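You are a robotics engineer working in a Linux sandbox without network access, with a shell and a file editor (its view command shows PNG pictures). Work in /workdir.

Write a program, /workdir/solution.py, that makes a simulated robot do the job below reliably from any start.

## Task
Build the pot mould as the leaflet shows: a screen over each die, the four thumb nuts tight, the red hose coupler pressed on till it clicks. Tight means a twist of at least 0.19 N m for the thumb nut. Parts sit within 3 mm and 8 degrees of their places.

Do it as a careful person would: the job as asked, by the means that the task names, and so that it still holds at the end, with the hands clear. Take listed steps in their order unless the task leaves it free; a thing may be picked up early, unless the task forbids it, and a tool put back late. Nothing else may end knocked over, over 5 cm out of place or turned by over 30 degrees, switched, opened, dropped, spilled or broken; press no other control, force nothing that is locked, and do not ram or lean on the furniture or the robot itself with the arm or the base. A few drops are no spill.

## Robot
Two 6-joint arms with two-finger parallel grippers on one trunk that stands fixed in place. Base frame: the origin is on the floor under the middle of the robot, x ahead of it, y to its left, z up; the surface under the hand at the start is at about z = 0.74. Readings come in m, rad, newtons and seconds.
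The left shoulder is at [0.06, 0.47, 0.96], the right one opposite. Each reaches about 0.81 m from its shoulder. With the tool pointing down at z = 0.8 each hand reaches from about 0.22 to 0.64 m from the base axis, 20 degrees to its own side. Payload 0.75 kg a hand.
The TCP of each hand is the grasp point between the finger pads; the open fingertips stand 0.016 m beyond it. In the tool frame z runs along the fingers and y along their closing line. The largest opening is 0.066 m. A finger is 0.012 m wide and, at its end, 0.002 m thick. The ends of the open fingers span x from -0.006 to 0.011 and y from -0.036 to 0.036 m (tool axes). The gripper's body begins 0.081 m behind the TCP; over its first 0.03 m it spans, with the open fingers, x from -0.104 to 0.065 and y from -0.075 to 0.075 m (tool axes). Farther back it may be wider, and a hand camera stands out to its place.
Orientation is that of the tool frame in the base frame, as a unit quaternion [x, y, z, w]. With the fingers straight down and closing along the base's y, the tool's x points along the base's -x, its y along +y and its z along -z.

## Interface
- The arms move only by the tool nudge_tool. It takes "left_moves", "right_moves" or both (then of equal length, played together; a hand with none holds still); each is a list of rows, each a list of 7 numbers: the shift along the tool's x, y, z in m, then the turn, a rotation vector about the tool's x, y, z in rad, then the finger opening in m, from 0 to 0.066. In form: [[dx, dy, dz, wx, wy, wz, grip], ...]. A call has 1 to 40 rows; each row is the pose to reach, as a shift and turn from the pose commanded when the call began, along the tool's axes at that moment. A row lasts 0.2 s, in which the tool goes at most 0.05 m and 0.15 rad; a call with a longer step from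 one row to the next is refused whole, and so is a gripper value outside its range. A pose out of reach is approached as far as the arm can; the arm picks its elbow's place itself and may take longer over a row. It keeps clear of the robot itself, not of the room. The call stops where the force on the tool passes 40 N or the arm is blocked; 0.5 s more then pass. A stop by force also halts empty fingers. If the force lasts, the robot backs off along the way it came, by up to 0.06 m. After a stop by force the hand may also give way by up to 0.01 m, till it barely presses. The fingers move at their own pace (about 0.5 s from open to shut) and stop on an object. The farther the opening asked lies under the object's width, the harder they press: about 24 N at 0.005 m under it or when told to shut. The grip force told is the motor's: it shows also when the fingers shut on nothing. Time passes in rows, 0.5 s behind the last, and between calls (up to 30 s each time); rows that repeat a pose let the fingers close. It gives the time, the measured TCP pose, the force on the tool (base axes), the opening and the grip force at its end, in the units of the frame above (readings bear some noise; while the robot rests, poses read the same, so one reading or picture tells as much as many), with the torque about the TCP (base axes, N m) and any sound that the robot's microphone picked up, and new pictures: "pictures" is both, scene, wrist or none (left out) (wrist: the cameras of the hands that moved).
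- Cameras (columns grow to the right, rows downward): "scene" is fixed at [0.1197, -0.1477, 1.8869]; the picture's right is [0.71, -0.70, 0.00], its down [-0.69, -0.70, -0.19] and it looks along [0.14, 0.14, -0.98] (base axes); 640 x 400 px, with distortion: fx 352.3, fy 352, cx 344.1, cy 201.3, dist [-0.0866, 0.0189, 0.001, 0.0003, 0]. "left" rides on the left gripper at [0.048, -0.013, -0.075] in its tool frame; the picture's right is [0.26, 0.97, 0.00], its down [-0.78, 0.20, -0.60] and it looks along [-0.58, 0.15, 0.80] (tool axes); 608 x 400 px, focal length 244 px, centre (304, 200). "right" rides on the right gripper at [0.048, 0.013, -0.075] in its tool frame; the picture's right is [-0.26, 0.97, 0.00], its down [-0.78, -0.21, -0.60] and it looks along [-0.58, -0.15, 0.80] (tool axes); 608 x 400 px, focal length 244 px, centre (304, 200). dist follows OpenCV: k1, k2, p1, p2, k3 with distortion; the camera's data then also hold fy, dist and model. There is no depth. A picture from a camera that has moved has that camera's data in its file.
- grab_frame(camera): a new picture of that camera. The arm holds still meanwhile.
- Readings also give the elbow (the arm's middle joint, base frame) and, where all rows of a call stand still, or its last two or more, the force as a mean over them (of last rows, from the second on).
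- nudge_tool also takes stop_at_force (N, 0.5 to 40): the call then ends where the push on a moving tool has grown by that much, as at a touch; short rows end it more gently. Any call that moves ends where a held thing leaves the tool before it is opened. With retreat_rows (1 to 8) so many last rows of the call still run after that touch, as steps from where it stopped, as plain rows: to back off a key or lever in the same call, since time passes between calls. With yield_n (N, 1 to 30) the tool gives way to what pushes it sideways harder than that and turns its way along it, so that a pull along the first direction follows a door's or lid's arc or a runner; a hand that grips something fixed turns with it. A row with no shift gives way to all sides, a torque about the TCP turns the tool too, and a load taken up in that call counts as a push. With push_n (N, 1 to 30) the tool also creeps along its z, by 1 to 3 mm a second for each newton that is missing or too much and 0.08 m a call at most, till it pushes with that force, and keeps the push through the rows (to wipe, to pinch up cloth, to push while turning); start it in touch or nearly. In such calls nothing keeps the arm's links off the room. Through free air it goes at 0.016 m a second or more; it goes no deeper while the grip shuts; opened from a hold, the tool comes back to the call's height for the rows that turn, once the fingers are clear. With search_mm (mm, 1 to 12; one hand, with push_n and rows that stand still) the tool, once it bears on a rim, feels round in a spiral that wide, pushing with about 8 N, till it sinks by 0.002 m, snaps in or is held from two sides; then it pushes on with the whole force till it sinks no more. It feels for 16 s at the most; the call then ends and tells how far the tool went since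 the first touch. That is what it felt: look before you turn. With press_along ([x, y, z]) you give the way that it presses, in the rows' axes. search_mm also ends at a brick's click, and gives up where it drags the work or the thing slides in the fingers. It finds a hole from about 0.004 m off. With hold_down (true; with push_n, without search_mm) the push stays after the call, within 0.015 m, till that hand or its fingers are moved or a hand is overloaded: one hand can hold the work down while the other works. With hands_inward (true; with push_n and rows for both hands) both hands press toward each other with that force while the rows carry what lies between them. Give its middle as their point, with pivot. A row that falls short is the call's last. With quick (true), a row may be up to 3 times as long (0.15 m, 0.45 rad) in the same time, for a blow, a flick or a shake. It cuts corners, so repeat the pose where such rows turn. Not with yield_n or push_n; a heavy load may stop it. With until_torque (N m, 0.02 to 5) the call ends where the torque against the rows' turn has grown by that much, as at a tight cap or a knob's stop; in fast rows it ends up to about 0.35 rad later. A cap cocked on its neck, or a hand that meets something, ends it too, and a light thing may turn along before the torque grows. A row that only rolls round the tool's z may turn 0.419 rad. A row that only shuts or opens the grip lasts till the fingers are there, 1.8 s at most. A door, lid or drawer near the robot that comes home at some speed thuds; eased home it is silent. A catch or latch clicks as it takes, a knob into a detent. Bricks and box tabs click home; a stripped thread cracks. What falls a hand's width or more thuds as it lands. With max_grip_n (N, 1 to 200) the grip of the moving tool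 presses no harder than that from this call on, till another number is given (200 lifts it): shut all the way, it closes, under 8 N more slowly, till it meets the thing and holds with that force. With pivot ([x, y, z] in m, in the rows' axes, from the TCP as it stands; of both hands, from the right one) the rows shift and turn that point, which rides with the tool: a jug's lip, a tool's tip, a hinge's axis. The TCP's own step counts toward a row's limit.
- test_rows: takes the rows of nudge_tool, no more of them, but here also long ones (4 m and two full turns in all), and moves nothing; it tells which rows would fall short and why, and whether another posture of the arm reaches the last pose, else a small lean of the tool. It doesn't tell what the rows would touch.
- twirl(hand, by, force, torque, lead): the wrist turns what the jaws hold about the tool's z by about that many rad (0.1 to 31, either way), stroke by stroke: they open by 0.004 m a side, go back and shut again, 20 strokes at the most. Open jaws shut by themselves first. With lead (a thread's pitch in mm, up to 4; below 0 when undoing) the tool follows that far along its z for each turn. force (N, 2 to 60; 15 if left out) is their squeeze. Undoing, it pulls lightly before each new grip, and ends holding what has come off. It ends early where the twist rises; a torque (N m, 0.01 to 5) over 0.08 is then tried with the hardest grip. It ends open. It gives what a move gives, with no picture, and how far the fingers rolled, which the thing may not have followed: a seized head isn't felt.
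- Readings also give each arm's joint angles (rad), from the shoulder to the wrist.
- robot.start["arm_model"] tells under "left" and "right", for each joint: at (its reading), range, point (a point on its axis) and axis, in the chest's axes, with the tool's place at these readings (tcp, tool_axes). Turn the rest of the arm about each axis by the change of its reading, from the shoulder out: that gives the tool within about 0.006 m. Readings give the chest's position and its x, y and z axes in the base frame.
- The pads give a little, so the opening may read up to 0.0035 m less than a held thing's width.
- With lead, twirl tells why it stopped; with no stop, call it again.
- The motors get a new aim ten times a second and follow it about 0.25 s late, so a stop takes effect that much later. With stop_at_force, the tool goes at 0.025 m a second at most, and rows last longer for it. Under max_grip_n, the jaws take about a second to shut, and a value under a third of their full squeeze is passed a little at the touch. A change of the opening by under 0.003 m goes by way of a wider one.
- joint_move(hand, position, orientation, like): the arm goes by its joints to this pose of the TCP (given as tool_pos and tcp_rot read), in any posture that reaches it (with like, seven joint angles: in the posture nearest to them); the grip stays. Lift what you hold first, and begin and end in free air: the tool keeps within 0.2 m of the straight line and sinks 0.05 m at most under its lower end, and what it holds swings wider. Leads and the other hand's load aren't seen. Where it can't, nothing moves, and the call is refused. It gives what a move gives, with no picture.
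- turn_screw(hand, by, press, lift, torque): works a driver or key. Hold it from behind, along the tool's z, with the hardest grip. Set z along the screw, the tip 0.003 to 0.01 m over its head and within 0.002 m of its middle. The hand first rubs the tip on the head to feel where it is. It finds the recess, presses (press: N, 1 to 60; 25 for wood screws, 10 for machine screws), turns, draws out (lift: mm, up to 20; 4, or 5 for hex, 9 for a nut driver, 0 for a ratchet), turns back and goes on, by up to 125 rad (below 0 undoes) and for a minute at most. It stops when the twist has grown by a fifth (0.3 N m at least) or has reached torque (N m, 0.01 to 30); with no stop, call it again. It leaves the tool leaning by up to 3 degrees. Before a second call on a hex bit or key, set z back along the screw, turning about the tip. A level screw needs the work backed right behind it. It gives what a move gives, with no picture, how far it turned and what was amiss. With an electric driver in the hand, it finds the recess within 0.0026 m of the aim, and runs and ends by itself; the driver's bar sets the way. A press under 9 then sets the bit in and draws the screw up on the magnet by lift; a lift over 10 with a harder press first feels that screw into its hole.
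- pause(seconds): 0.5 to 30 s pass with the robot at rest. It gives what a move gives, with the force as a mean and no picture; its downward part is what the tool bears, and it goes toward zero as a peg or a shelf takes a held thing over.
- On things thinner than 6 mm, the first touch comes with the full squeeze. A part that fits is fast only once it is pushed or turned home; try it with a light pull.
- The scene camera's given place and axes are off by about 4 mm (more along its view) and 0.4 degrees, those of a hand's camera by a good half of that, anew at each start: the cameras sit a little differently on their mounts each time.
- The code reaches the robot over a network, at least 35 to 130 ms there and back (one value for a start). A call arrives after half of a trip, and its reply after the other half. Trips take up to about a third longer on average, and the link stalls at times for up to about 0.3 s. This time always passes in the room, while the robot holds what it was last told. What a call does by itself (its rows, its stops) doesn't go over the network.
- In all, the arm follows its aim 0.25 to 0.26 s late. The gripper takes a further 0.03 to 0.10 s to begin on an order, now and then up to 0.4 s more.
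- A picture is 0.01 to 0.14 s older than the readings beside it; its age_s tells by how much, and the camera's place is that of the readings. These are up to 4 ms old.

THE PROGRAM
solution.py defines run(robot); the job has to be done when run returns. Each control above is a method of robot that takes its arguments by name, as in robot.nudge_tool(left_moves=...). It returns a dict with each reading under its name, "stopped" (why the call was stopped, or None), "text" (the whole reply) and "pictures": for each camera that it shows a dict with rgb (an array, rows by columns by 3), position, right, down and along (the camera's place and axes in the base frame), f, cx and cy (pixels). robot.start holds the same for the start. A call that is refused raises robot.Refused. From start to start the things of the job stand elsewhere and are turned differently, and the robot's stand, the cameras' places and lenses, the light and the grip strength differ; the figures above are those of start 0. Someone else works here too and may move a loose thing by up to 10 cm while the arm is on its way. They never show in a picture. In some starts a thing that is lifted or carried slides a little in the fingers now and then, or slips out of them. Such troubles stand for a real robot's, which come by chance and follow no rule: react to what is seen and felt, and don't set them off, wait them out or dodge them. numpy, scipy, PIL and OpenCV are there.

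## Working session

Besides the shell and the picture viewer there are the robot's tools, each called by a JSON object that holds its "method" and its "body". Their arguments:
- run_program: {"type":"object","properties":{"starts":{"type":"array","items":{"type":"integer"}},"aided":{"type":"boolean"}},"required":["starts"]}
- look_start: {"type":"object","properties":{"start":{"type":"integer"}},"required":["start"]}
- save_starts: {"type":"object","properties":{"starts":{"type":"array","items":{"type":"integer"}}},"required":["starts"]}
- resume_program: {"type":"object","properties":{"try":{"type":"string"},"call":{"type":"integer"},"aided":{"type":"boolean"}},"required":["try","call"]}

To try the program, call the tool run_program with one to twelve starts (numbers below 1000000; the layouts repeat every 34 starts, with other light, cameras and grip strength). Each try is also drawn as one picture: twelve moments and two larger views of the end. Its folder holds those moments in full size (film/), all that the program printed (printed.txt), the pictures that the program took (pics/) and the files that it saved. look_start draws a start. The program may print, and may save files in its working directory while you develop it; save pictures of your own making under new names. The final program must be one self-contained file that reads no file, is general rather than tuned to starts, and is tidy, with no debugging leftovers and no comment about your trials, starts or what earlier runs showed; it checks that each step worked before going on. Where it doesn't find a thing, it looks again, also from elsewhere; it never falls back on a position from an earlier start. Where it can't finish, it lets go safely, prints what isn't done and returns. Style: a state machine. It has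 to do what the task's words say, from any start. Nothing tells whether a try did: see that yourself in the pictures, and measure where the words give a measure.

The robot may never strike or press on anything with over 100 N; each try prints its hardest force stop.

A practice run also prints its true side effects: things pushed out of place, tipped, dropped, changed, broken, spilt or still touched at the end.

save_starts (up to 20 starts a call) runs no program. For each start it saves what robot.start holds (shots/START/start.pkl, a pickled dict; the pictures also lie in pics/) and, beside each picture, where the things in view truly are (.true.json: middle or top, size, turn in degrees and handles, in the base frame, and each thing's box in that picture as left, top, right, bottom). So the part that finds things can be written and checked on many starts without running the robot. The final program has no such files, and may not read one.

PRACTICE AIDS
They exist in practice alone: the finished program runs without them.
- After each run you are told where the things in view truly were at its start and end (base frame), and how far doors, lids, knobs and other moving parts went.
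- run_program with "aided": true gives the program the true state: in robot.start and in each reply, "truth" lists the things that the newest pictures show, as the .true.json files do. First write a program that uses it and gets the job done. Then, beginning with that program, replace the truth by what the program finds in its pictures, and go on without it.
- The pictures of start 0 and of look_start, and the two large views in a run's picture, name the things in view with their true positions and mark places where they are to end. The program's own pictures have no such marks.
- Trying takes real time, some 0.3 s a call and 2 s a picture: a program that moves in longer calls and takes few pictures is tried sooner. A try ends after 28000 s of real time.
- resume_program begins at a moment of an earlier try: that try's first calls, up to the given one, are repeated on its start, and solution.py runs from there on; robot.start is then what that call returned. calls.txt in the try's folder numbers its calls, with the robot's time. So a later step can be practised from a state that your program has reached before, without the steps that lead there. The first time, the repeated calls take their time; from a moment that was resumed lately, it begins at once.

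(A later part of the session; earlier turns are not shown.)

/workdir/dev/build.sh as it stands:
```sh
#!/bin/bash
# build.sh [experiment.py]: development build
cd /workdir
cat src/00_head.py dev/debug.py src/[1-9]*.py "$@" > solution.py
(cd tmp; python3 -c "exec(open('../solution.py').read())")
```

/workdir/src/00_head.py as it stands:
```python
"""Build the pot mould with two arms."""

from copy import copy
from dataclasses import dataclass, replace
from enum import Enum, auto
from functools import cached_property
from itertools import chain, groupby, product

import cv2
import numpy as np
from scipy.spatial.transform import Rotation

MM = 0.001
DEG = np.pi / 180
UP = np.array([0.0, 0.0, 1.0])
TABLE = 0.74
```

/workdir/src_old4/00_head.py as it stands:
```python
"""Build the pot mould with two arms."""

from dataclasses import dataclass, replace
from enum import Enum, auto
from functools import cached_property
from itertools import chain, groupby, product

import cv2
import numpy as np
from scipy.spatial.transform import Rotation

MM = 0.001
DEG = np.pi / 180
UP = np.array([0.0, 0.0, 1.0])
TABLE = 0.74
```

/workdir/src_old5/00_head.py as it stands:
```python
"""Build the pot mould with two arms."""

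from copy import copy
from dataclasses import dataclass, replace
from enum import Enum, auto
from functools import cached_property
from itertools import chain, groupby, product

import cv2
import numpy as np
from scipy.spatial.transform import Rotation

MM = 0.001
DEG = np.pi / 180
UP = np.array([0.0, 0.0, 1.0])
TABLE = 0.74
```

```bash
cd /workdir && cat src/90_job.py | head -330
```

```text
# ---------------------------------------------------------------------------------------------
# The job
# ---------------------------------------------------------------------------------------------

THREAD = 1.25 * MM / (2 * np.pi)    # how far a nut sinks per rad
TIGHT = 0.21                        # twist above that of a running nut, in N m
SNUG = 0.8 * MM                     # a nut waits this far above the bar, which it would otherwise tip
NUT_HEAD = 19.5 * MM                # how far above its foot a nut is gripped
NUT_OPENING = 40 * MM
MOST_TRIES = 24                     # for one slot


class State(Enum):
    SURVEY = auto()
    CHOOSE = auto()
    SEARCH = auto()
    RECHECK = auto()
    MAKE_ROOM = auto()
    LOCATE = auto()
    GRASP = auto()
    CARRY = auto()
    ALIGN = auto()
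    INSERT = auto()
    THREAD = auto()
    SCREW = auto()
    TIGHTEN = auto()
    PRESS = auto()
    RELEASE = auto()
    VERIFY = auto()
    RECOVER = auto()
    PUT_BACK = auto()
    GIVE_UP = auto()
    FINISH = auto()
    DONE = auto()


class Job:
    """The state machine. Each state is the method of the same name, which returns the next state."""

    def __init__(self, robot):
        self.robot = robot
        self.world = World(robot)
        self.steps = leaflet_steps()
        self.state = State.SURVEY
        self.arm = self.world.arms[0]
        self.slot = self.steps[0][0]    # the slot that is due
        self.plan = Plan()
        self.origin = None              # the tool's pose when it took the part
        self.yaw = 0.0                  # of the hand when it sets the part down
        self.sought = []                # families that were looked for in vain
        self.running_twists = []

    def run(self):
        while self.state is not State.DONE:
            log(self.state.name)
            checkpoint(self)
            try:
                self.state = getattr(self, self.state.name.lower())()
            except (Trouble, self.robot.Refused, np.linalg.LinAlgError) as trouble:
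                print(f"{self.state.name.lower()}, {self.slot.kind.name}: {trouble}")
                log("TROUBLE", trouble)
                self.slot.tries += 1
                after = State.RECOVER if self.slot.tries <= MOST_TRIES else State.GIVE_UP
                self.state = {State.GIVE_UP: State.FINISH, State.FINISH: State.DONE}.get(self.state, after)
        left = [slot.kind.name for slot in self.open_slots()]
        print("Not done: " + ", ".join(left) if left else "The mould is built.")

    def open_slots(self):
        return [slot for step in self.steps for slot in step if not slot.filled or slot.fastenings]

    # Moves in free air

    def rise(self):
        """Lift the hand to cruising height, at first straight up."""
        arm = self.arm
        goal = Planner(self.world).aloft(arm, arm.tool)
        climb = goal[2, 3] - arm.tool[2, 3]
        if climb > 6 * MM:
            arm.go(*[shifted(arm.tool, z=share * min(climb, 0.04)) for share in (0.3, 0.6, 1)], goal, pace=0.4)

    def travel(self, tool):
        """Bring the hand over a pose, at cruising height or higher."""
        arm, planner = self.arm, Planner(self.world)
        self.rise()
        stale = arm.parked or arm.drift > 1
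        arm.trim, arm.parked = np.zeros(6), False
        if stale:
            arm.sync()
        arm.go(*planner.route(arm, planner.aloft(arm, tool)), pace=0.7 if arm.held else 1.0)

    def park(self):
        arm = self.arm
        if not arm.parked:
            self.travel(arm.forward(np.array([arm.sign, -0.45, 1.9, 0, 1.6, 0])))
            arm.parked = True

    def use(self, arm):
        """Work with this arm, once the other one is out of the way."""
        if arm is not self.arm:
            self.park()
            self.arm = arm

    def hover(self, arm, tool, opening):
        """Bring an empty hand over a pose."""
        self.use(arm)
        self.rise()
        arm.grip = opening
        self.travel(tool)

    def overlook(self, place, turn=0, tilt=-15, height=0.14, arm=None):
        """Bring a hand's camera over a place, and give that arm."""
        arm = arm or min(self.world.arms, key=lambda arm: norm(arm.shoulder - place) + 0.1 * arm.parked)
        yaw = arm.heading(place) + turn * DEG
        self.hover(arm, hand_pose(np.r_[place[:2], TABLE + height] - 0.04 * rot_z(yaw)[:, 0], yaw, tilt * DEG), WIDE)
        return arm

    def viewpoints(self, families):
        """Yield cameras: where parts of these families were lost, where they may be, then all over the table."""
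        world = self.world
        for family in families:
            for turn in (0, 50, -50) if family in world.traces else ():
                yield self.overlook(world.traces[family], turn)
            self.park()
            for sighting in world.sightings(world.scene, world.scene.picture(), family, family in world.traces)[:3]:
                for turn, tilt in ((0, -15), (50, 10)):
                    yield self.overlook(sighting.frame[:3, 3], turn, tilt, 0.11)
        for sign, (x, y) in product((1, -1), ((0.35, 0.5), (0.6, 0.45), (0.62, 0.12), (0.42, 0.28), (0.3, 0.1))):
            yield self.overlook(np.array([x, sign * y, TABLE]))

    # The held part

    def above(self, height, yaw=None):
        """The tool's pose that holds the part this far above its seat."""
        part, seat = self.arm.held, shifted(self.world.seat(self.plan.slot), z=height)
        turn = (self.yaw if yaw is None else yaw) - hand_angles(seat @ inverse(part.frame))[0]
        if part.kind.folds:
            turn -= wrap(turn, 2 * np.pi / part.kind.folds)
        return seat @ pose(rot=rot_z(turn)) @ inverse(part.frame)

    def offset(self):
        """Where the held part's foot is from its seat."""
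        return (self.arm.tool @ self.arm.held.frame - self.world.seat(self.plan.slot))[:3, 3]

    def sees_held(self):
        """Look how the part sits in the hand. True if it is found there."""
        arm = self.arm
        seen = arm.opening > 5 * MM and self.world.look(arm, arm.held)
        if seen:
            arm.hold = arm.opening
        return seen

    def slipped(self):
        """Have the fingers shut on nothing or, down among the things, on something else than the part?"""
        arm = self.arm
        low = apply(arm.tool, PINCH)[2] < CRUISE - 15 * MM
        return arm.opening < 5 * MM or low and abs(arm.opening - arm.hold) > 5 * MM and not self.sees_held()

    def watch_held(self):
        if not self.sees_held() and (self.slipped() or not self.plan.slot.spare):
            raise Trouble("it has slipped in the fingers or out of them")

    def wiggle(self, height, radius, press):
        """Press the part down lightly while leading it round a small circle."""
        tool, axis = self.above(height), self.world.seat(self.plan.slot)[:3, 3]
        sway = min(0.7 * radius / self.arm.held.kind.radius, 3 * DEG)
        circle = [pose(radius * rot_z(a)[:, 0]) @ turned(tool, axis, rot_z(sway * np.sin(3 * a)))
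                  for a in np.linspace(0, 2.5 * np.pi, 16 if radius else 0)]
        self.arm.go(*circle, tool, pace=0.1, press=press)
        log("  wiggle", radius, self.offset() * 1e3, st(self.arm))

    def let_go(self, frame):
        """Open the fingers a little; the part is believed to come to rest at about `frame`."""
        arm, part = self.arm, self.arm.held
        arm.held, arm.load = None, 0.0
        self.expect(part, frame, 1)
        arm.set_grip(release_opening(part.kind, arm.opening))

    def expect(self, part, frame, doubt):
        spread = doubt * np.repeat([1.5 * MM, 2.5 * DEG], 3)
        self.world.put(part, frame, freedom(part.kind, frame, frame[:3, 3], spread))

    def sits_right(self, part, slot):
        """Did the last picture show the part in the slot? A nut may still be high on its stud."""
        seen = inverse(self.world.seat(slot)) @ part.frame
        turn = wrap(yaw_of(seen), 2 * np.pi / part.kind.folds) if part.kind.folds else 0
        away = norm(seen[:2 if part.kind is NUT else 3, 3])
        log("  sits", part.kind.name, fmt(seen), "%.2f/%.2f" % (part.quality, part.share), truth(part.place, .01))
        clear = part.quality > least_merit(part.kind.family) + 0.05
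        return clear and away < 3 * MM and max(abs(turn), lean_of(seen)) < 7 * DEG

    # A nut on its stud

    def reach_nut(self):
        """Bring the hand that can turn the nut best to it. Gives the tilt and the yaws of a stroke."""
        planner, head = Planner(self.world, self.plan.thing), self.nut_head()
        options = [(arm, tilt * DEG, planner.stroke(arm, head - self.nut_height() * UP, tilt * DEG, NUT_OPENING))
                   for arm in self.world.arms for tilt in (18, 26, 34, 42)]
        arm, tilt, yaws = max(options, key=lambda way: min(len(way[2]), 25) * (1 + 0.25 * (way[0] is self.arm)))
        if len(yaws) < 3:
            raise Trouble("no hand has room to turn it")
        if norm(apply(arm.tool, PINCH) - head) > 15 * MM:
            over = hand_pose(head + 20 * MM * UP, yaws[0], tilt)
            self.hover(arm, over, NUT_OPENING)
            arm.settle(over, 1.5 * MM)
        return tilt, yaws

    def nut_height(self):
        return self.plan.thing.place[2] - self.world.seat(self.plan.slot)[2, 3]

    def nut_head(self):
        return self.world.seat(self.plan.slot)[:3, 3] + (self.nut_height() + NUT_HEAD) * UP

    def watch_nut(self):
        nut = self.plan.thing
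        self.world.belief.loosen(nut.block, np.diag([0.2 * MM, 0.2 * MM, 1 * MM, 0, 0, 0]) ** 2)
        self.world.look(self.arm)
        log("  nut", (nut.place - self.world.seat(self.plan.slot)[:3, 3]) * 1e3, "%.2f" % nut.quality, truth(nut.place, .01))
        if nut.quality < 0.25:
            raise Trouble("it is not seen on its stud")

    def grip_nut(self, tilt, yaws):
        """Swing the open fingers back round the nut and shut them. Gives the poses of the stroke."""
        arm, head = self.arm, self.nut_head()
        back = yaws[:1 + np.argmin(abs(wrap(yaws - hand_angles(arm.tool)[0])))][::-1]
        arm.slide(hand_pose(head, back[0], tilt), 0.5)
        arm.go(*[hand_pose(head, yaw, tilt) for yaw in back])
        if norm(arm.miss(hand_pose(head, yaws[0], tilt))) > 1.5 * MM:
            arm.settle(hand_pose(head, yaws[0], tilt), 1.2 * MM, tries=2)
        arm.set_grip(0)
        if abs(arm.opening - 2 * NUT.radius) > 5 * MM:
            raise Trouble("the fingers did not close on it")
        room = max(self.nut_height(), 0)
        return [hand_pose(head - min(THREAD * (yaws[0] - yaw), room) * UP, yaw, tilt) for yaw in yaws[1:]]

    def twist(self):
        """The twist that the hand puts on the nut, beyond that of a running one."""
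        return self.arm.moment[2] - np.median(self.running_twists or [0.1])

    # States

    def survey(self):
        """Find the plate, the leaflet and the parts, and calibrate both arms on them."""
        world = self.world
        for self.arm in world.arms:
            self.park()
        cameras = chain([world.scene], self.viewpoints([]))
        while not world.plate:
            camera = next(cameras, None)
            if camera is None:
                print("The base plate is not to be seen.")
                return State.FINISH
            sighting = find_plate(camera.picture())
            log("plate", sighting.merit)
            if sighting.merit > 0.3:
                world.plate = world.add(sighting)
        world.leaflet = find_leaflet(world.scene.picture(), world.plate.frame)
        world.look(world.scene)
        for arm in world.arms[::-1]:
            mounted = False
            for turn, tilt, height in ((0, 10, 0.17), (-80, 0, 0.13), (0, 30, 0.12), (80, 0, 0.13), (150, -20, 0.13)):
                self.overlook(world.plate.place, turn, tilt, height, arm)
                mounted = mounted or arm.fit_mount()
                world.look(arm)
            log("calibrated", world.turn_doubt(arm) / DEG, arm.errors * 1e3)
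            if world.turn_doubt(arm) > 0.3 * DEG:
                raise Trouble(f"the {arm.side} hand's camera does not find the plate")
        world.mark_table()
        return State.CHOOSE

    def plan_for(self, part):
        due = part.kind is self.slot.kind
        slot = self.slot if due else next((slot for slot in self.open_slots() if slot.kind is part.kind), None)
        plan = Planner(self.world, part).plan(slot, due) if slot else Plan()
        return replace(plan, cost=plan.cost + part.failures)

    def shut_in_later(self, part):
        """Will the part be harder to reach once all that comes before it stands on the mould?"""
        slots = self.open_slots()
        last = max((index for index, slot in enumerate(slots) if slot.kind is part.kind), default=-1)
        if last < 0 or part.place[0] < self.world.plate.place[0]:
            return False
        earlier = slots[:last + (sum(slot.kind is part.kind for slot in slots) > 1)]
        now, later = (cheapest(Planner(self.world, part, filled).own_takings).cost for filled in ([], earlier))
        return later > now + 0.6

    def urgency(self, slot):
        """Within a step, far slots are filled first; then the nuts are tightened in rounds."""
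        reach = min(norm(self.world.seat(slot)[:3, 3] - arm.shoulder) for arm in self.world.arms)
        return not slot.filled, slot.fastenings, reach

    def choose(self):
        """Pick the slot that is due, and the part that gets there best."""
        world, slots = self.world, self.open_slots()
        if not slots:
            return State.FINISH
        self.slot = slot = max((slot for slot in slots if slot.kind is slots[0].kind), key=self.urgency)
        slot.tries += 1
        if slot.tries > MOST_TRIES:
            return State.GIVE_UP
        for part in world.things:
            if part.slot is slot:
                self.plan = Plan(thing=part, slot=slot)
                return State.TIGHTEN if slot.filled else State.VERIFY
        parts = [part for part in world.loose() if part.kind is slot.kind]
        if not parts and slot.kind.family in self.sought:
            self.sought.remove(slot.kind.family)
        if set(world.lacking()) - set(self.sought):
            return State.SEARCH
        fallen = [part for part in world.loose()
                  if part.propped or part.toppled and part.kind.family == slot.kind.family and not parts]
        for choice in (fallen, filter(self.shut_in_later, world.loose()), parts):
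            self.plan = cheapest(map(self.plan_for, choice))
            if self.plan.arm:
                return State.LOCATE
        return State.RECHECK

    def search(self):
        """Look for the parts that are missing. One may have fallen right into a slot."""
        world = self.world
        families = [family for family in world.lacking() if family not in self.sought]
        for camera in self.viewpoints(families):
            world.look(camera, anywhere=True)
            if set(families) - set(world.lacking()):
                part = world.things[-1]
                part.slot = next((slot for slot in self.open_slots()
                                  if slot.kind is part.kind and self.sits_right(part, slot)), None)
                return State.CHOOSE
        self.sought += families
        self.slot.tries += MOST_TRIES // 4
        raise Trouble(f"a {families[0]} is not to be seen")
```

```bash
cd /workdir && cat src/90_job.py | tail -n +331
```

```text
    def recheck(self):
        """No known part will do for the slot: look closely at the most doubtful one of its family."""
        world, kind = self.world, self.slot.kind
        parts = [part for part in world.loose() if part.kind.family == kind.family]
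        if not parts:
            raise Trouble("none is left")
        part = min(parts, key=lambda part: part.sure + part.failures - 10 * (part.kind is kind))
        part.failures += part.sure
        seen = world.look(self.overlook(part.middle, 40 * (part.failures % 3 - 1), 0, 0.11), part)
        if seen and part.kind is kind and not self.plan_for(part).arm:
            self.plan = Plan(thing=part)
            return State.MAKE_ROOM
        return State.CHOOSE

    def make_room(self):
        """No hand gets at the part: move a neighbour away, or reach in with little room, or look for it anew."""
        world, part = self.world, self.plan.thing
        gaps = {other: other.kind.shape.gaps(apply(inverse(other.frame), [part.middle]))[0] - part.kind.radius
                for other in world.loose() if other is not part}
        for other in sorted((other for other in gaps if gaps[other] < 0.025), key=gaps.get) + [part]:
            planner = Planner(world, other)
            self.plan = planner.freeing() if other is part else planner.clearing(part.middle)
            if self.plan.arm:
                return State.GRASP
        world.forget(part, part.middle)
        raise Trouble("no hand gets at it")

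    def locate(self):
        """Look at the part from above, and plan anew with what is seen."""
        plan, part = self.plan, self.plan.thing
        tool = part.frame @ plan.grip.tool
        yaw, tilt = hand_angles(tool)
        self.hover(plan.arm, pose(-0.055 * np.tan(max(tilt, 0)) * rot_z(yaw)[:, 0]) @ tool, WIDE)
        if not self.world.look(self.arm, part):
            raise Trouble("it is not where it was")
        self.plan = self.plan_for(part)
        if part.kind is plan.slot.kind and self.plan.arm is self.arm:
            return State.GRASP
        part.failures += part.kind is plan.slot.kind
        return State.CHOOSE

    def grasp(self):
        """Come down on the part, with a last look from near by, shut the fingers and lift it."""
        arm, world, part, grip = self.arm, self.world, self.plan.thing, self.plan.grip
        log("  plan", part.kind.name, fmt(part.frame), arm.side, "cost %.1f tilt %.0f" % (self.plan.cost, hand_angles(part.frame @ grip.tool)[1] / DEG), apply(grip.tool, PINCH) * 1e3, "to", fmt(self.plan.slot.frame), arm.solve(part.frame @ grip.tool))
        before, tool = part.frame, part.frame @ grip.tool
        top = apply(part.frame, part.kind.shape.corners)[:, 2].max() - apply(tool, PINCH)[2]
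        way_in = (UP - tool[2, 1] * tool[:3, 1]) / (1 - tool[2, 1] ** 2)
        self.hover(arm, shifted(tool, *(top + 20 * MM) * way_in), grip.opening)
        arm.settle(shifted(tool, *(top + 20 * MM) * way_in), 2 * MM)
        if not world.look(arm, part) or part.kind is not self.plan.slot.kind or (
                abs(between(before, part.frame)) > np.repeat([8 * MM, 8 * DEG], 3)).any():
            raise Trouble("it is not as it seemed from above")
        tool = part.frame @ grip.tool
        world.misgrasps.append(tool)
        arm.settle(shifted(tool, *(top + 9 * MM) * way_in), 1.2 * MM)
        arm.slide(tool, 0.15)
        if norm(arm.miss(tool)) > 1.2 * MM and arm.miss(tool)[2] < 8 * MM:
            arm.learn(0.5)
            arm.settle(tool, 1 * MM, tries=3)
        if arm.miss(tool)[2] > 5 * MM:
            raise Trouble("the fingers do not get round it")
        arm.set_grip(0)
        log("  shut", arm.miss(tool) * 1e3, st(arm), truth(part.middle))
        if abs(arm.opening - grip.width) > 7 * MM:
            raise Trouble("the fingers did not close on it")
        arm.held, arm.load, arm.hold = part, part.kind.weight, arm.opening
        self.origin = world.misgrasps.pop()
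        centred = pose(-arm.miss(tool) @ tool[:3, :3] * (1, 0, 1)) @ inverse(grip.tool)
        world.put(part, centred, held_freedom(part.kind, centred))
        self.rise()
        return State.CARRY

    def carry(self):
        """Bring the part over its slot, or over a free spot if it cannot go there as it is held."""
        self.watch_held()
        arm, part = self.arm, self.arm.held
        planner, slot = Planner(self.world, part), self.plan.slot
        cost, tool = planner.setting(arm, inverse(part.frame), arm.opening, slot)
        if cost == np.inf or self.plan.setbacks > 1:
            slot = planner.resting_slot(arm)
            if not slot:
                return State.PUT_BACK
            self.plan.slot = slot
            cost, tool = planner.setting(arm, inverse(part.frame), arm.opening, slot)
        tool = self.world.seat(slot) @ tool
        self.yaw, tilt = hand_angles(tool)
        if part.kind is NUT and not slot.spare:
            stroke = planner.stroke(arm, apply(tool, PINCH), tilt, release_opening(NUT, arm.opening))
            self.yaw = stroke[len(stroke) // 6] if stroke else self.yaw
        log("  carry cost %.1f yaw %.0f tilt %.0f" % (cost, self.yaw / DEG, tilt / DEG), arm.solve(self.above(0)), st(arm))
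        self.travel(self.above(0))
        return State.ALIGN

    def align(self):
        """Come down to just above the slot's mouth, watching the part and the plate together."""
        arm, slot = self.arm, self.plan.slot
        self.watch_held()
        for height in (slot.entry + 14 * MM, slot.mouth + 7 * MM):
            arm.settle(self.above(height), 1.5 * MM)
            if height < slot.mouth + 10 * MM or slot.entry > slot.mouth:
                self.watch_held()
        arm.settle(self.above(slot.mouth + 3.5 * MM), 0.6 * MM, tries=5)
        log("  over", self.offset() * 1e3, st(arm), truth(self.world.seat(slot)[:3, 3], .01))
        arm.heard = ""
        return State.THREAD if slot.kind is NUT and not slot.spare else State.INSERT

    def insert(self):
        """Feel the part into the slot's mouth and down onto its seat."""
        slot = self.plan.slot
        if not slot.spare:
            for radius in np.array([0, 1.5, 2.5, 4]) * MM:
                self.wiggle(slot.mouth - 2 * MM, radius, 2.5)
                if self.offset()[2] < slot.mouth - 3 * MM and norm(self.offset()[:2]) < 6 * MM:
                    break
            else:
                raise Trouble("it does not go in")
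            if slot.kind is COUPLER:
                return State.PRESS
        for radius in np.array([0, 1.5, 2.5]) * MM:
            self.wiggle(slot.drop, radius, 0 if slot.drop else 1.5 + radius / MM)
            if self.offset()[2] < 1.3 * slot.drop + 2 * MM or slot.spare:
                return State.RELEASE
        raise Trouble("it does not go down to its seat")

    def thread(self):
        """Start the nut on its stud with the grip that brought it, and try it with a light pull."""
        arm, slot = self.arm, self.plan.slot
        height = slot.mouth - 1.3 * MM
        for radius in (0, 1.5 * MM):
            self.wiggle(height, radius, 3)
        stroke = Planner(self.world, arm.held).stroke(
            arm, apply(arm.tool, PINCH), hand_angles(arm.tool)[1], release_opening(NUT, arm.opening))
        yaws = [self.yaw] + [yaw for yaw in stroke if yaw < self.yaw]
        tools = [self.above(height - THREAD * (self.yaw - yaw), yaw) for yaw in yaws]
        arm.go(*tools, press=3)
        started = self.offset()[2]
        log("  turned", (self.yaw - yaws[-1]) / DEG, self.offset() * 1e3, st(arm))
        arm.go(shifted(tools[-1], z=2 * MM), press=-3)
        log("  pulled", self.offset() * 1e3, st(arm))
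        if self.offset()[2] > started + 3 * MM:
            raise Trouble("its thread has not caught")
        arm.go(tools[-1])
        self.let_go(shifted(self.world.seat(slot), z=started))
        self.plan.thing.slot = slot
        return State.SCREW

    def screw(self):
        """Run the nut down, stroke by stroke, until it is just above the bar."""
        tilt, yaws = self.reach_nut()
        arm, stiff = self.arm, 0
        for _ in range(int(20 * MM / THREAD / (yaws[0] - yaws[-1]))):
            self.watch_nut()
            rest = self.nut_height() - SNUG
            if rest < (1.7 if stiff else 0.25) * MM:
                return State.RELEASE
            if stiff > 2:
                raise Trouble("it has jammed")
            arm.go(*self.grip_nut(tilt, [yaw for yaw in yaws if THREAD * (yaw - yaws[-1]) < rest]))
            stiff = stiff + 1 if self.twist() > TIGHT / 2 else 0
            self.running_twists.append(arm.moment[2])
            log("  stroke", len(yaws), tilt / DEG, (apply(arm.tool, PINCH) - self.nut_head()) * 1e3, st(arm))
            arm.set_grip(NUT_OPENING)
        raise Trouble("it does not run down")

    def tighten(self):
        """Turn the nut in short steps, until the twist has twice been felt to be high."""
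        tilt, yaws = self.reach_nut()
        arm, felt = self.arm, 0
        for _ in range(int(4 * MM / THREAD / (yaws[0] - yaws[-1]))):
            self.watch_nut()
            tools = self.grip_nut(tilt, yaws)
            for first in range(0, len(tools), 4):
                arm.go(*tools[first:first + 4], pace=0.5)
                felt += self.twist() > TIGHT
                log("  twist %.2f" % self.twist(), arm.miss(tools[0]) * 1e3, st(arm))
                if felt == 2 or self.twist() > TIGHT / 2 and norm(arm.miss(tools[0])[:2]) > 3 * MM:
                    break
            arm.set_grip(NUT_OPENING)
            if felt == 2:
                self.slot.fastenings -= 1
                return State.RELEASE
        raise Trouble("it does not get tight")

    def press(self):
        """Press the coupler down, harder and harder, until it clicks."""
        for force in range(5, 33, 3):
            self.wiggle(max(self.offset()[2] - 1 * MM, 0), 0, force)
            if "snap" in self.arm.heard or "click" in self.arm.heard:
                self.slot.fastenings = 0
                return State.RELEASE
        raise Trouble("it does not click")

    def release(self):
        """Let go, draw back and look."""
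        arm, world, part, slot = self.arm, self.world, self.plan.thing, self.plan.slot
        seat = world.seat(slot)
        if arm.held:
            if not slot.drop:
                arm.go(self.above(self.offset()[2]), press=arm.load)
            self.let_go(seat)
        if not slot.spare:
            part.slot = slot
        elif lean_of(seat) < 1 * DEG:
            world.put(part, seat, resting_freedom(part.kind, seat, 3 * MM))
        else:
            world.forget(part, part.middle)
        arm.slide(shifted(arm.tool, z=0.035), 0.3)
        for other in world.things:
            if other.slot:
                world.belief.loosen(other.block, np.diag([0.2 * MM] * 3 + [0.3 * DEG] * 3) ** 2)
        world.look(arm)
        return State.CHOOSE if slot.spare else State.VERIFY

    def verify(self):
        """Check that the part sits right, if need be from other sides. If not, it is to be taken anew."""
        world, part, slot = self.world, self.plan.thing, self.plan.slot
        views = [(0, 20), (50, 10), (-50, 10)]
        while not self.sits_right(part, slot):
            if not views:
                part.slot, slot.fastenings = None, FASTENINGS.get(slot.kind, 0)
                if part.quality < Fit.GOOD:
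                    world.forget(part, part.place)
                raise Trouble("it does not sit right")
            self.expect(part, part.frame if part.quality > Fit.GOOD or part.kind is NUT else world.seat(slot), 3)
            world.look(self.overlook(part.place, *views.pop(0), height=0.11))
        if part.kind is NUT and self.nut_height() > 2.8 * MM:
            slot.tries += 1
            return State.SCREW if slot.tries <= MOST_TRIES else State.GIVE_UP
        if part.kind is COUPLER and slot.fastenings:
            part.slot = None
            raise Trouble("it has not clicked")
        slot.filled = True
        return State.CHOOSE

    def recover(self):
        """Get the hand free, and go on with the part or without it."""
        arm, world, part, slot = self.arm, self.world, self.arm.held, self.plan.slot
        self.slot.filled = False
        self.plan.setbacks += 1
        if self.plan.thing:
            self.plan.thing.failures += 1
        arm.wait()
        if part and self.slipped():
            if not slot.spare and norm(self.offset()[:2]) < 10 * MM:
                part.slot = slot
                self.expect(part, shifted(world.seat(slot), z=slot.mouth * (part.kind is NUT)), 3)
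                part.quality = 0.0
            else:
                world.forget(part, apply(arm.tool, PINCH))
            arm.held, arm.load = None, 0.0
        if not arm.held and arm.grip == 0:
            arm.set_grip(arm.opening + 10 * MM)
        self.rise()
        if world.table is None:
            return State.SURVEY
        if not arm.held:
            return State.CHOOSE
        return State.CARRY if self.plan.setbacks < 4 else State.PUT_BACK

    def put_back(self):
        """Lay the held part back where it was taken, to be found anew."""
        arm, part = self.arm, self.arm.held
        self.travel(self.origin)
        arm.slide(self.origin, 0.15)
        self.let_go(arm.tool @ part.frame)
        self.world.forget(part, part.middle)
        return State.CHOOSE

    def give_up(self):
        """Put back what the hand holds, and open it."""
        arm = self.arm
        if arm.held and not self.slipped():
            self.put_back()
        elif arm.grip == 0:
            arm.set_grip(arm.opening + 10 * MM)
        return State.FINISH

    def finish(self):
        self.park()
        return State.DONE


def run(robot):
    robot = _Counted(robot)
    Job(robot).run()
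```

```bash
cd /workdir && dev/build.sh && wc -l solution.py && cat dev/debug.py | head -120
```

```text
2473 solution.py
# ---- development only
import time as _time, pickle as _pickle
np.set_printoptions(linewidth=220, suppress=True, precision=2)
_T = {'t': 0.0, 'n': 0, 'calls': 0, 'tag': '', 'truth': None}
_KNOWN = {'stopped','text','time_s','chest position','chest axes','truth','pictures'}
_LOG = open('log.txt', 'w')
def log(*a):
    print('[%d %.0fs]' % (_T['calls'], _T['t']), *a, file=_LOG, flush=True)
_TR = open('trace.txt', 'w')
def trace(arm, merit=0, reply=None):
    if reply is not None:
        arm.squeeze = reply[arm.side + "_finger_force"]; return
    if arm is None:
        _T['merit'] = merit; return
    print('A', arm.side, *arm.aim.round(5), file=_TR)
def note(arm, reply):
    print('R', arm.side, *arm.joints.round(5), *arm.force, *arm.moment, arm.opening, arm.squeeze, _T['calls'], file=_TR, flush=True)
    _T['t'] = reply['time_s']
    extra = {k: v for k, v in reply.items() if k not in _KNOWN and not k.startswith(('left_', 'right_')) and 'allow a turn' not in k}
    if extra or reply['stopped']: log('  NOTE', arm.side, reply['stopped'], extra)
def record(world, camera, picture):
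    merit = _T.get('merit', 0)
    _T['n'] += 1
    sc = 2
    im = cv2.resize(picture.rgb[:, :, ::-1], None, fx=sc, fy=sc, interpolation=cv2.INTER_CUBIC)
    view = world.in_view(camera, picture)
    for thing, c in world.contours(camera, picture).items():
        u = ((picture.project(apply(view[thing], c.points)) + .5) * sc - .5).round().astype(int)
        col = (0, 0, 255) if thing.quality > .4 else (255, 0, 255)
        for x, y in u: im[y:y + 2, x:x + 1] = col
        cv2.putText(im, '%d' % (thing.quality * 100), tuple(int(a) for a in u.max(0)), 0, .5, (0, 255, 255), 1)
    cs, _ = cv2.findContours(picture.blind, cv2.RETR_LIST, cv2.CHAIN_APPROX_SIMPLE)
    cv2.drawContours(im, [c * sc for c in cs], -1, (0, 120, 0), 1)
    name = 'v%04d_%s' % (_T['calls'], getattr(camera, 'side', 'scene')[0])
    cv2.imwrite(name + '.jpg', im, [cv2.IMWRITE_JPEG_QUALITY, 88])
    sh = camera.errors[-6:]
    _pickle.dump((picture.frame, getattr(camera, 'mount', None), getattr(camera, 'opening', None), [(t.kind.name, t.frame, t is camera.held) for t in world.things], alltruth()), open(name + '.pkl', 'wb'))
    bad = ['%s%d:%.2f/%.2f' % (t.kind.family, world.things.index(t), t.quality, t.share) for t in world.things if t.share > .3 and t.quality < .4]
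    log('  look', name, 'merit %.2f' % merit, 'shake %.1fmm %.2fdeg' % (norm(sh[:3]) * 1e3, norm(sh[3:]) / DEG), *bad)
class _Counted:
    def __init__(s, r): s.r = r
    def __getattr__(s, k):
        v = getattr(s.r, k)
        if not callable(v) or k == 'Refused': return v
        def f(**kw):
            _T['calls'] += 1
            o = v(**kw)
            _T['t'] = o.get('time_s', _T['t'])
            if o.get('truth'): _T['truth'] = o['truth']
            return o
        return f
def fmt(f):
    return '(%.1f %.1f %.1f y%.1f l%.1f)' % (*(f[:3, 3] * 1e3), yaw_of(f) / DEG, lean_of(f) / DEG)


def truth(p, r=.03):
    T = _T['truth'] or []
    if isinstance(T, dict): T = T['things']
    return [(t['name'], t['centre'], t['yaw'], t['tilt'], t['foot_top_z']) for t in T if norm((np.array(t['centre']) - p)[:2]) < r] or ''
def alltruth():
    T = _T['truth'] or []
    return T['things'] if isinstance(T, dict) else T
def st(a): return 'F %s M %s open %.1f sq %.0f' % (a.force.round(0), a.moment, a.opening * 1e3, a.squeeze)
class _P(_pickle.Pickler):
    def persistent_id(s, o):
        if isinstance(o, _Counted): return 'robot'
        if isinstance(o, Kind): return o.name
        if isinstance(o, type) and globals().get(o.__name__) is o: return 'class ' + o.__name__
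def checkpoint(job):
    if _T['t'] > _T.get('limit', 3300) and job.state not in (State.GIVE_UP, State.FINISH): job.state = State.GIVE_UP; print('DEV LIMIT')
    if job.state not in (State.CHOOSE, State.CARRY, State.RECOVER, State.SCREW): return
    with open('job%04d.pkl' % _T['calls'], 'wb') as f: _P(f).dump(job)
def restore(robot, path):
    class U(_pickle.Unpickler):
        def persistent_load(s, k):
            return robot if k == 'robot' else globals().get(k[6:], Job) if k.startswith('class ') else next(x for x in KINDS + (BASE,) if x.name == k)
    _T['calls'] = int(path[-8:-4])
    return U(open(path, 'rb')).load()
```

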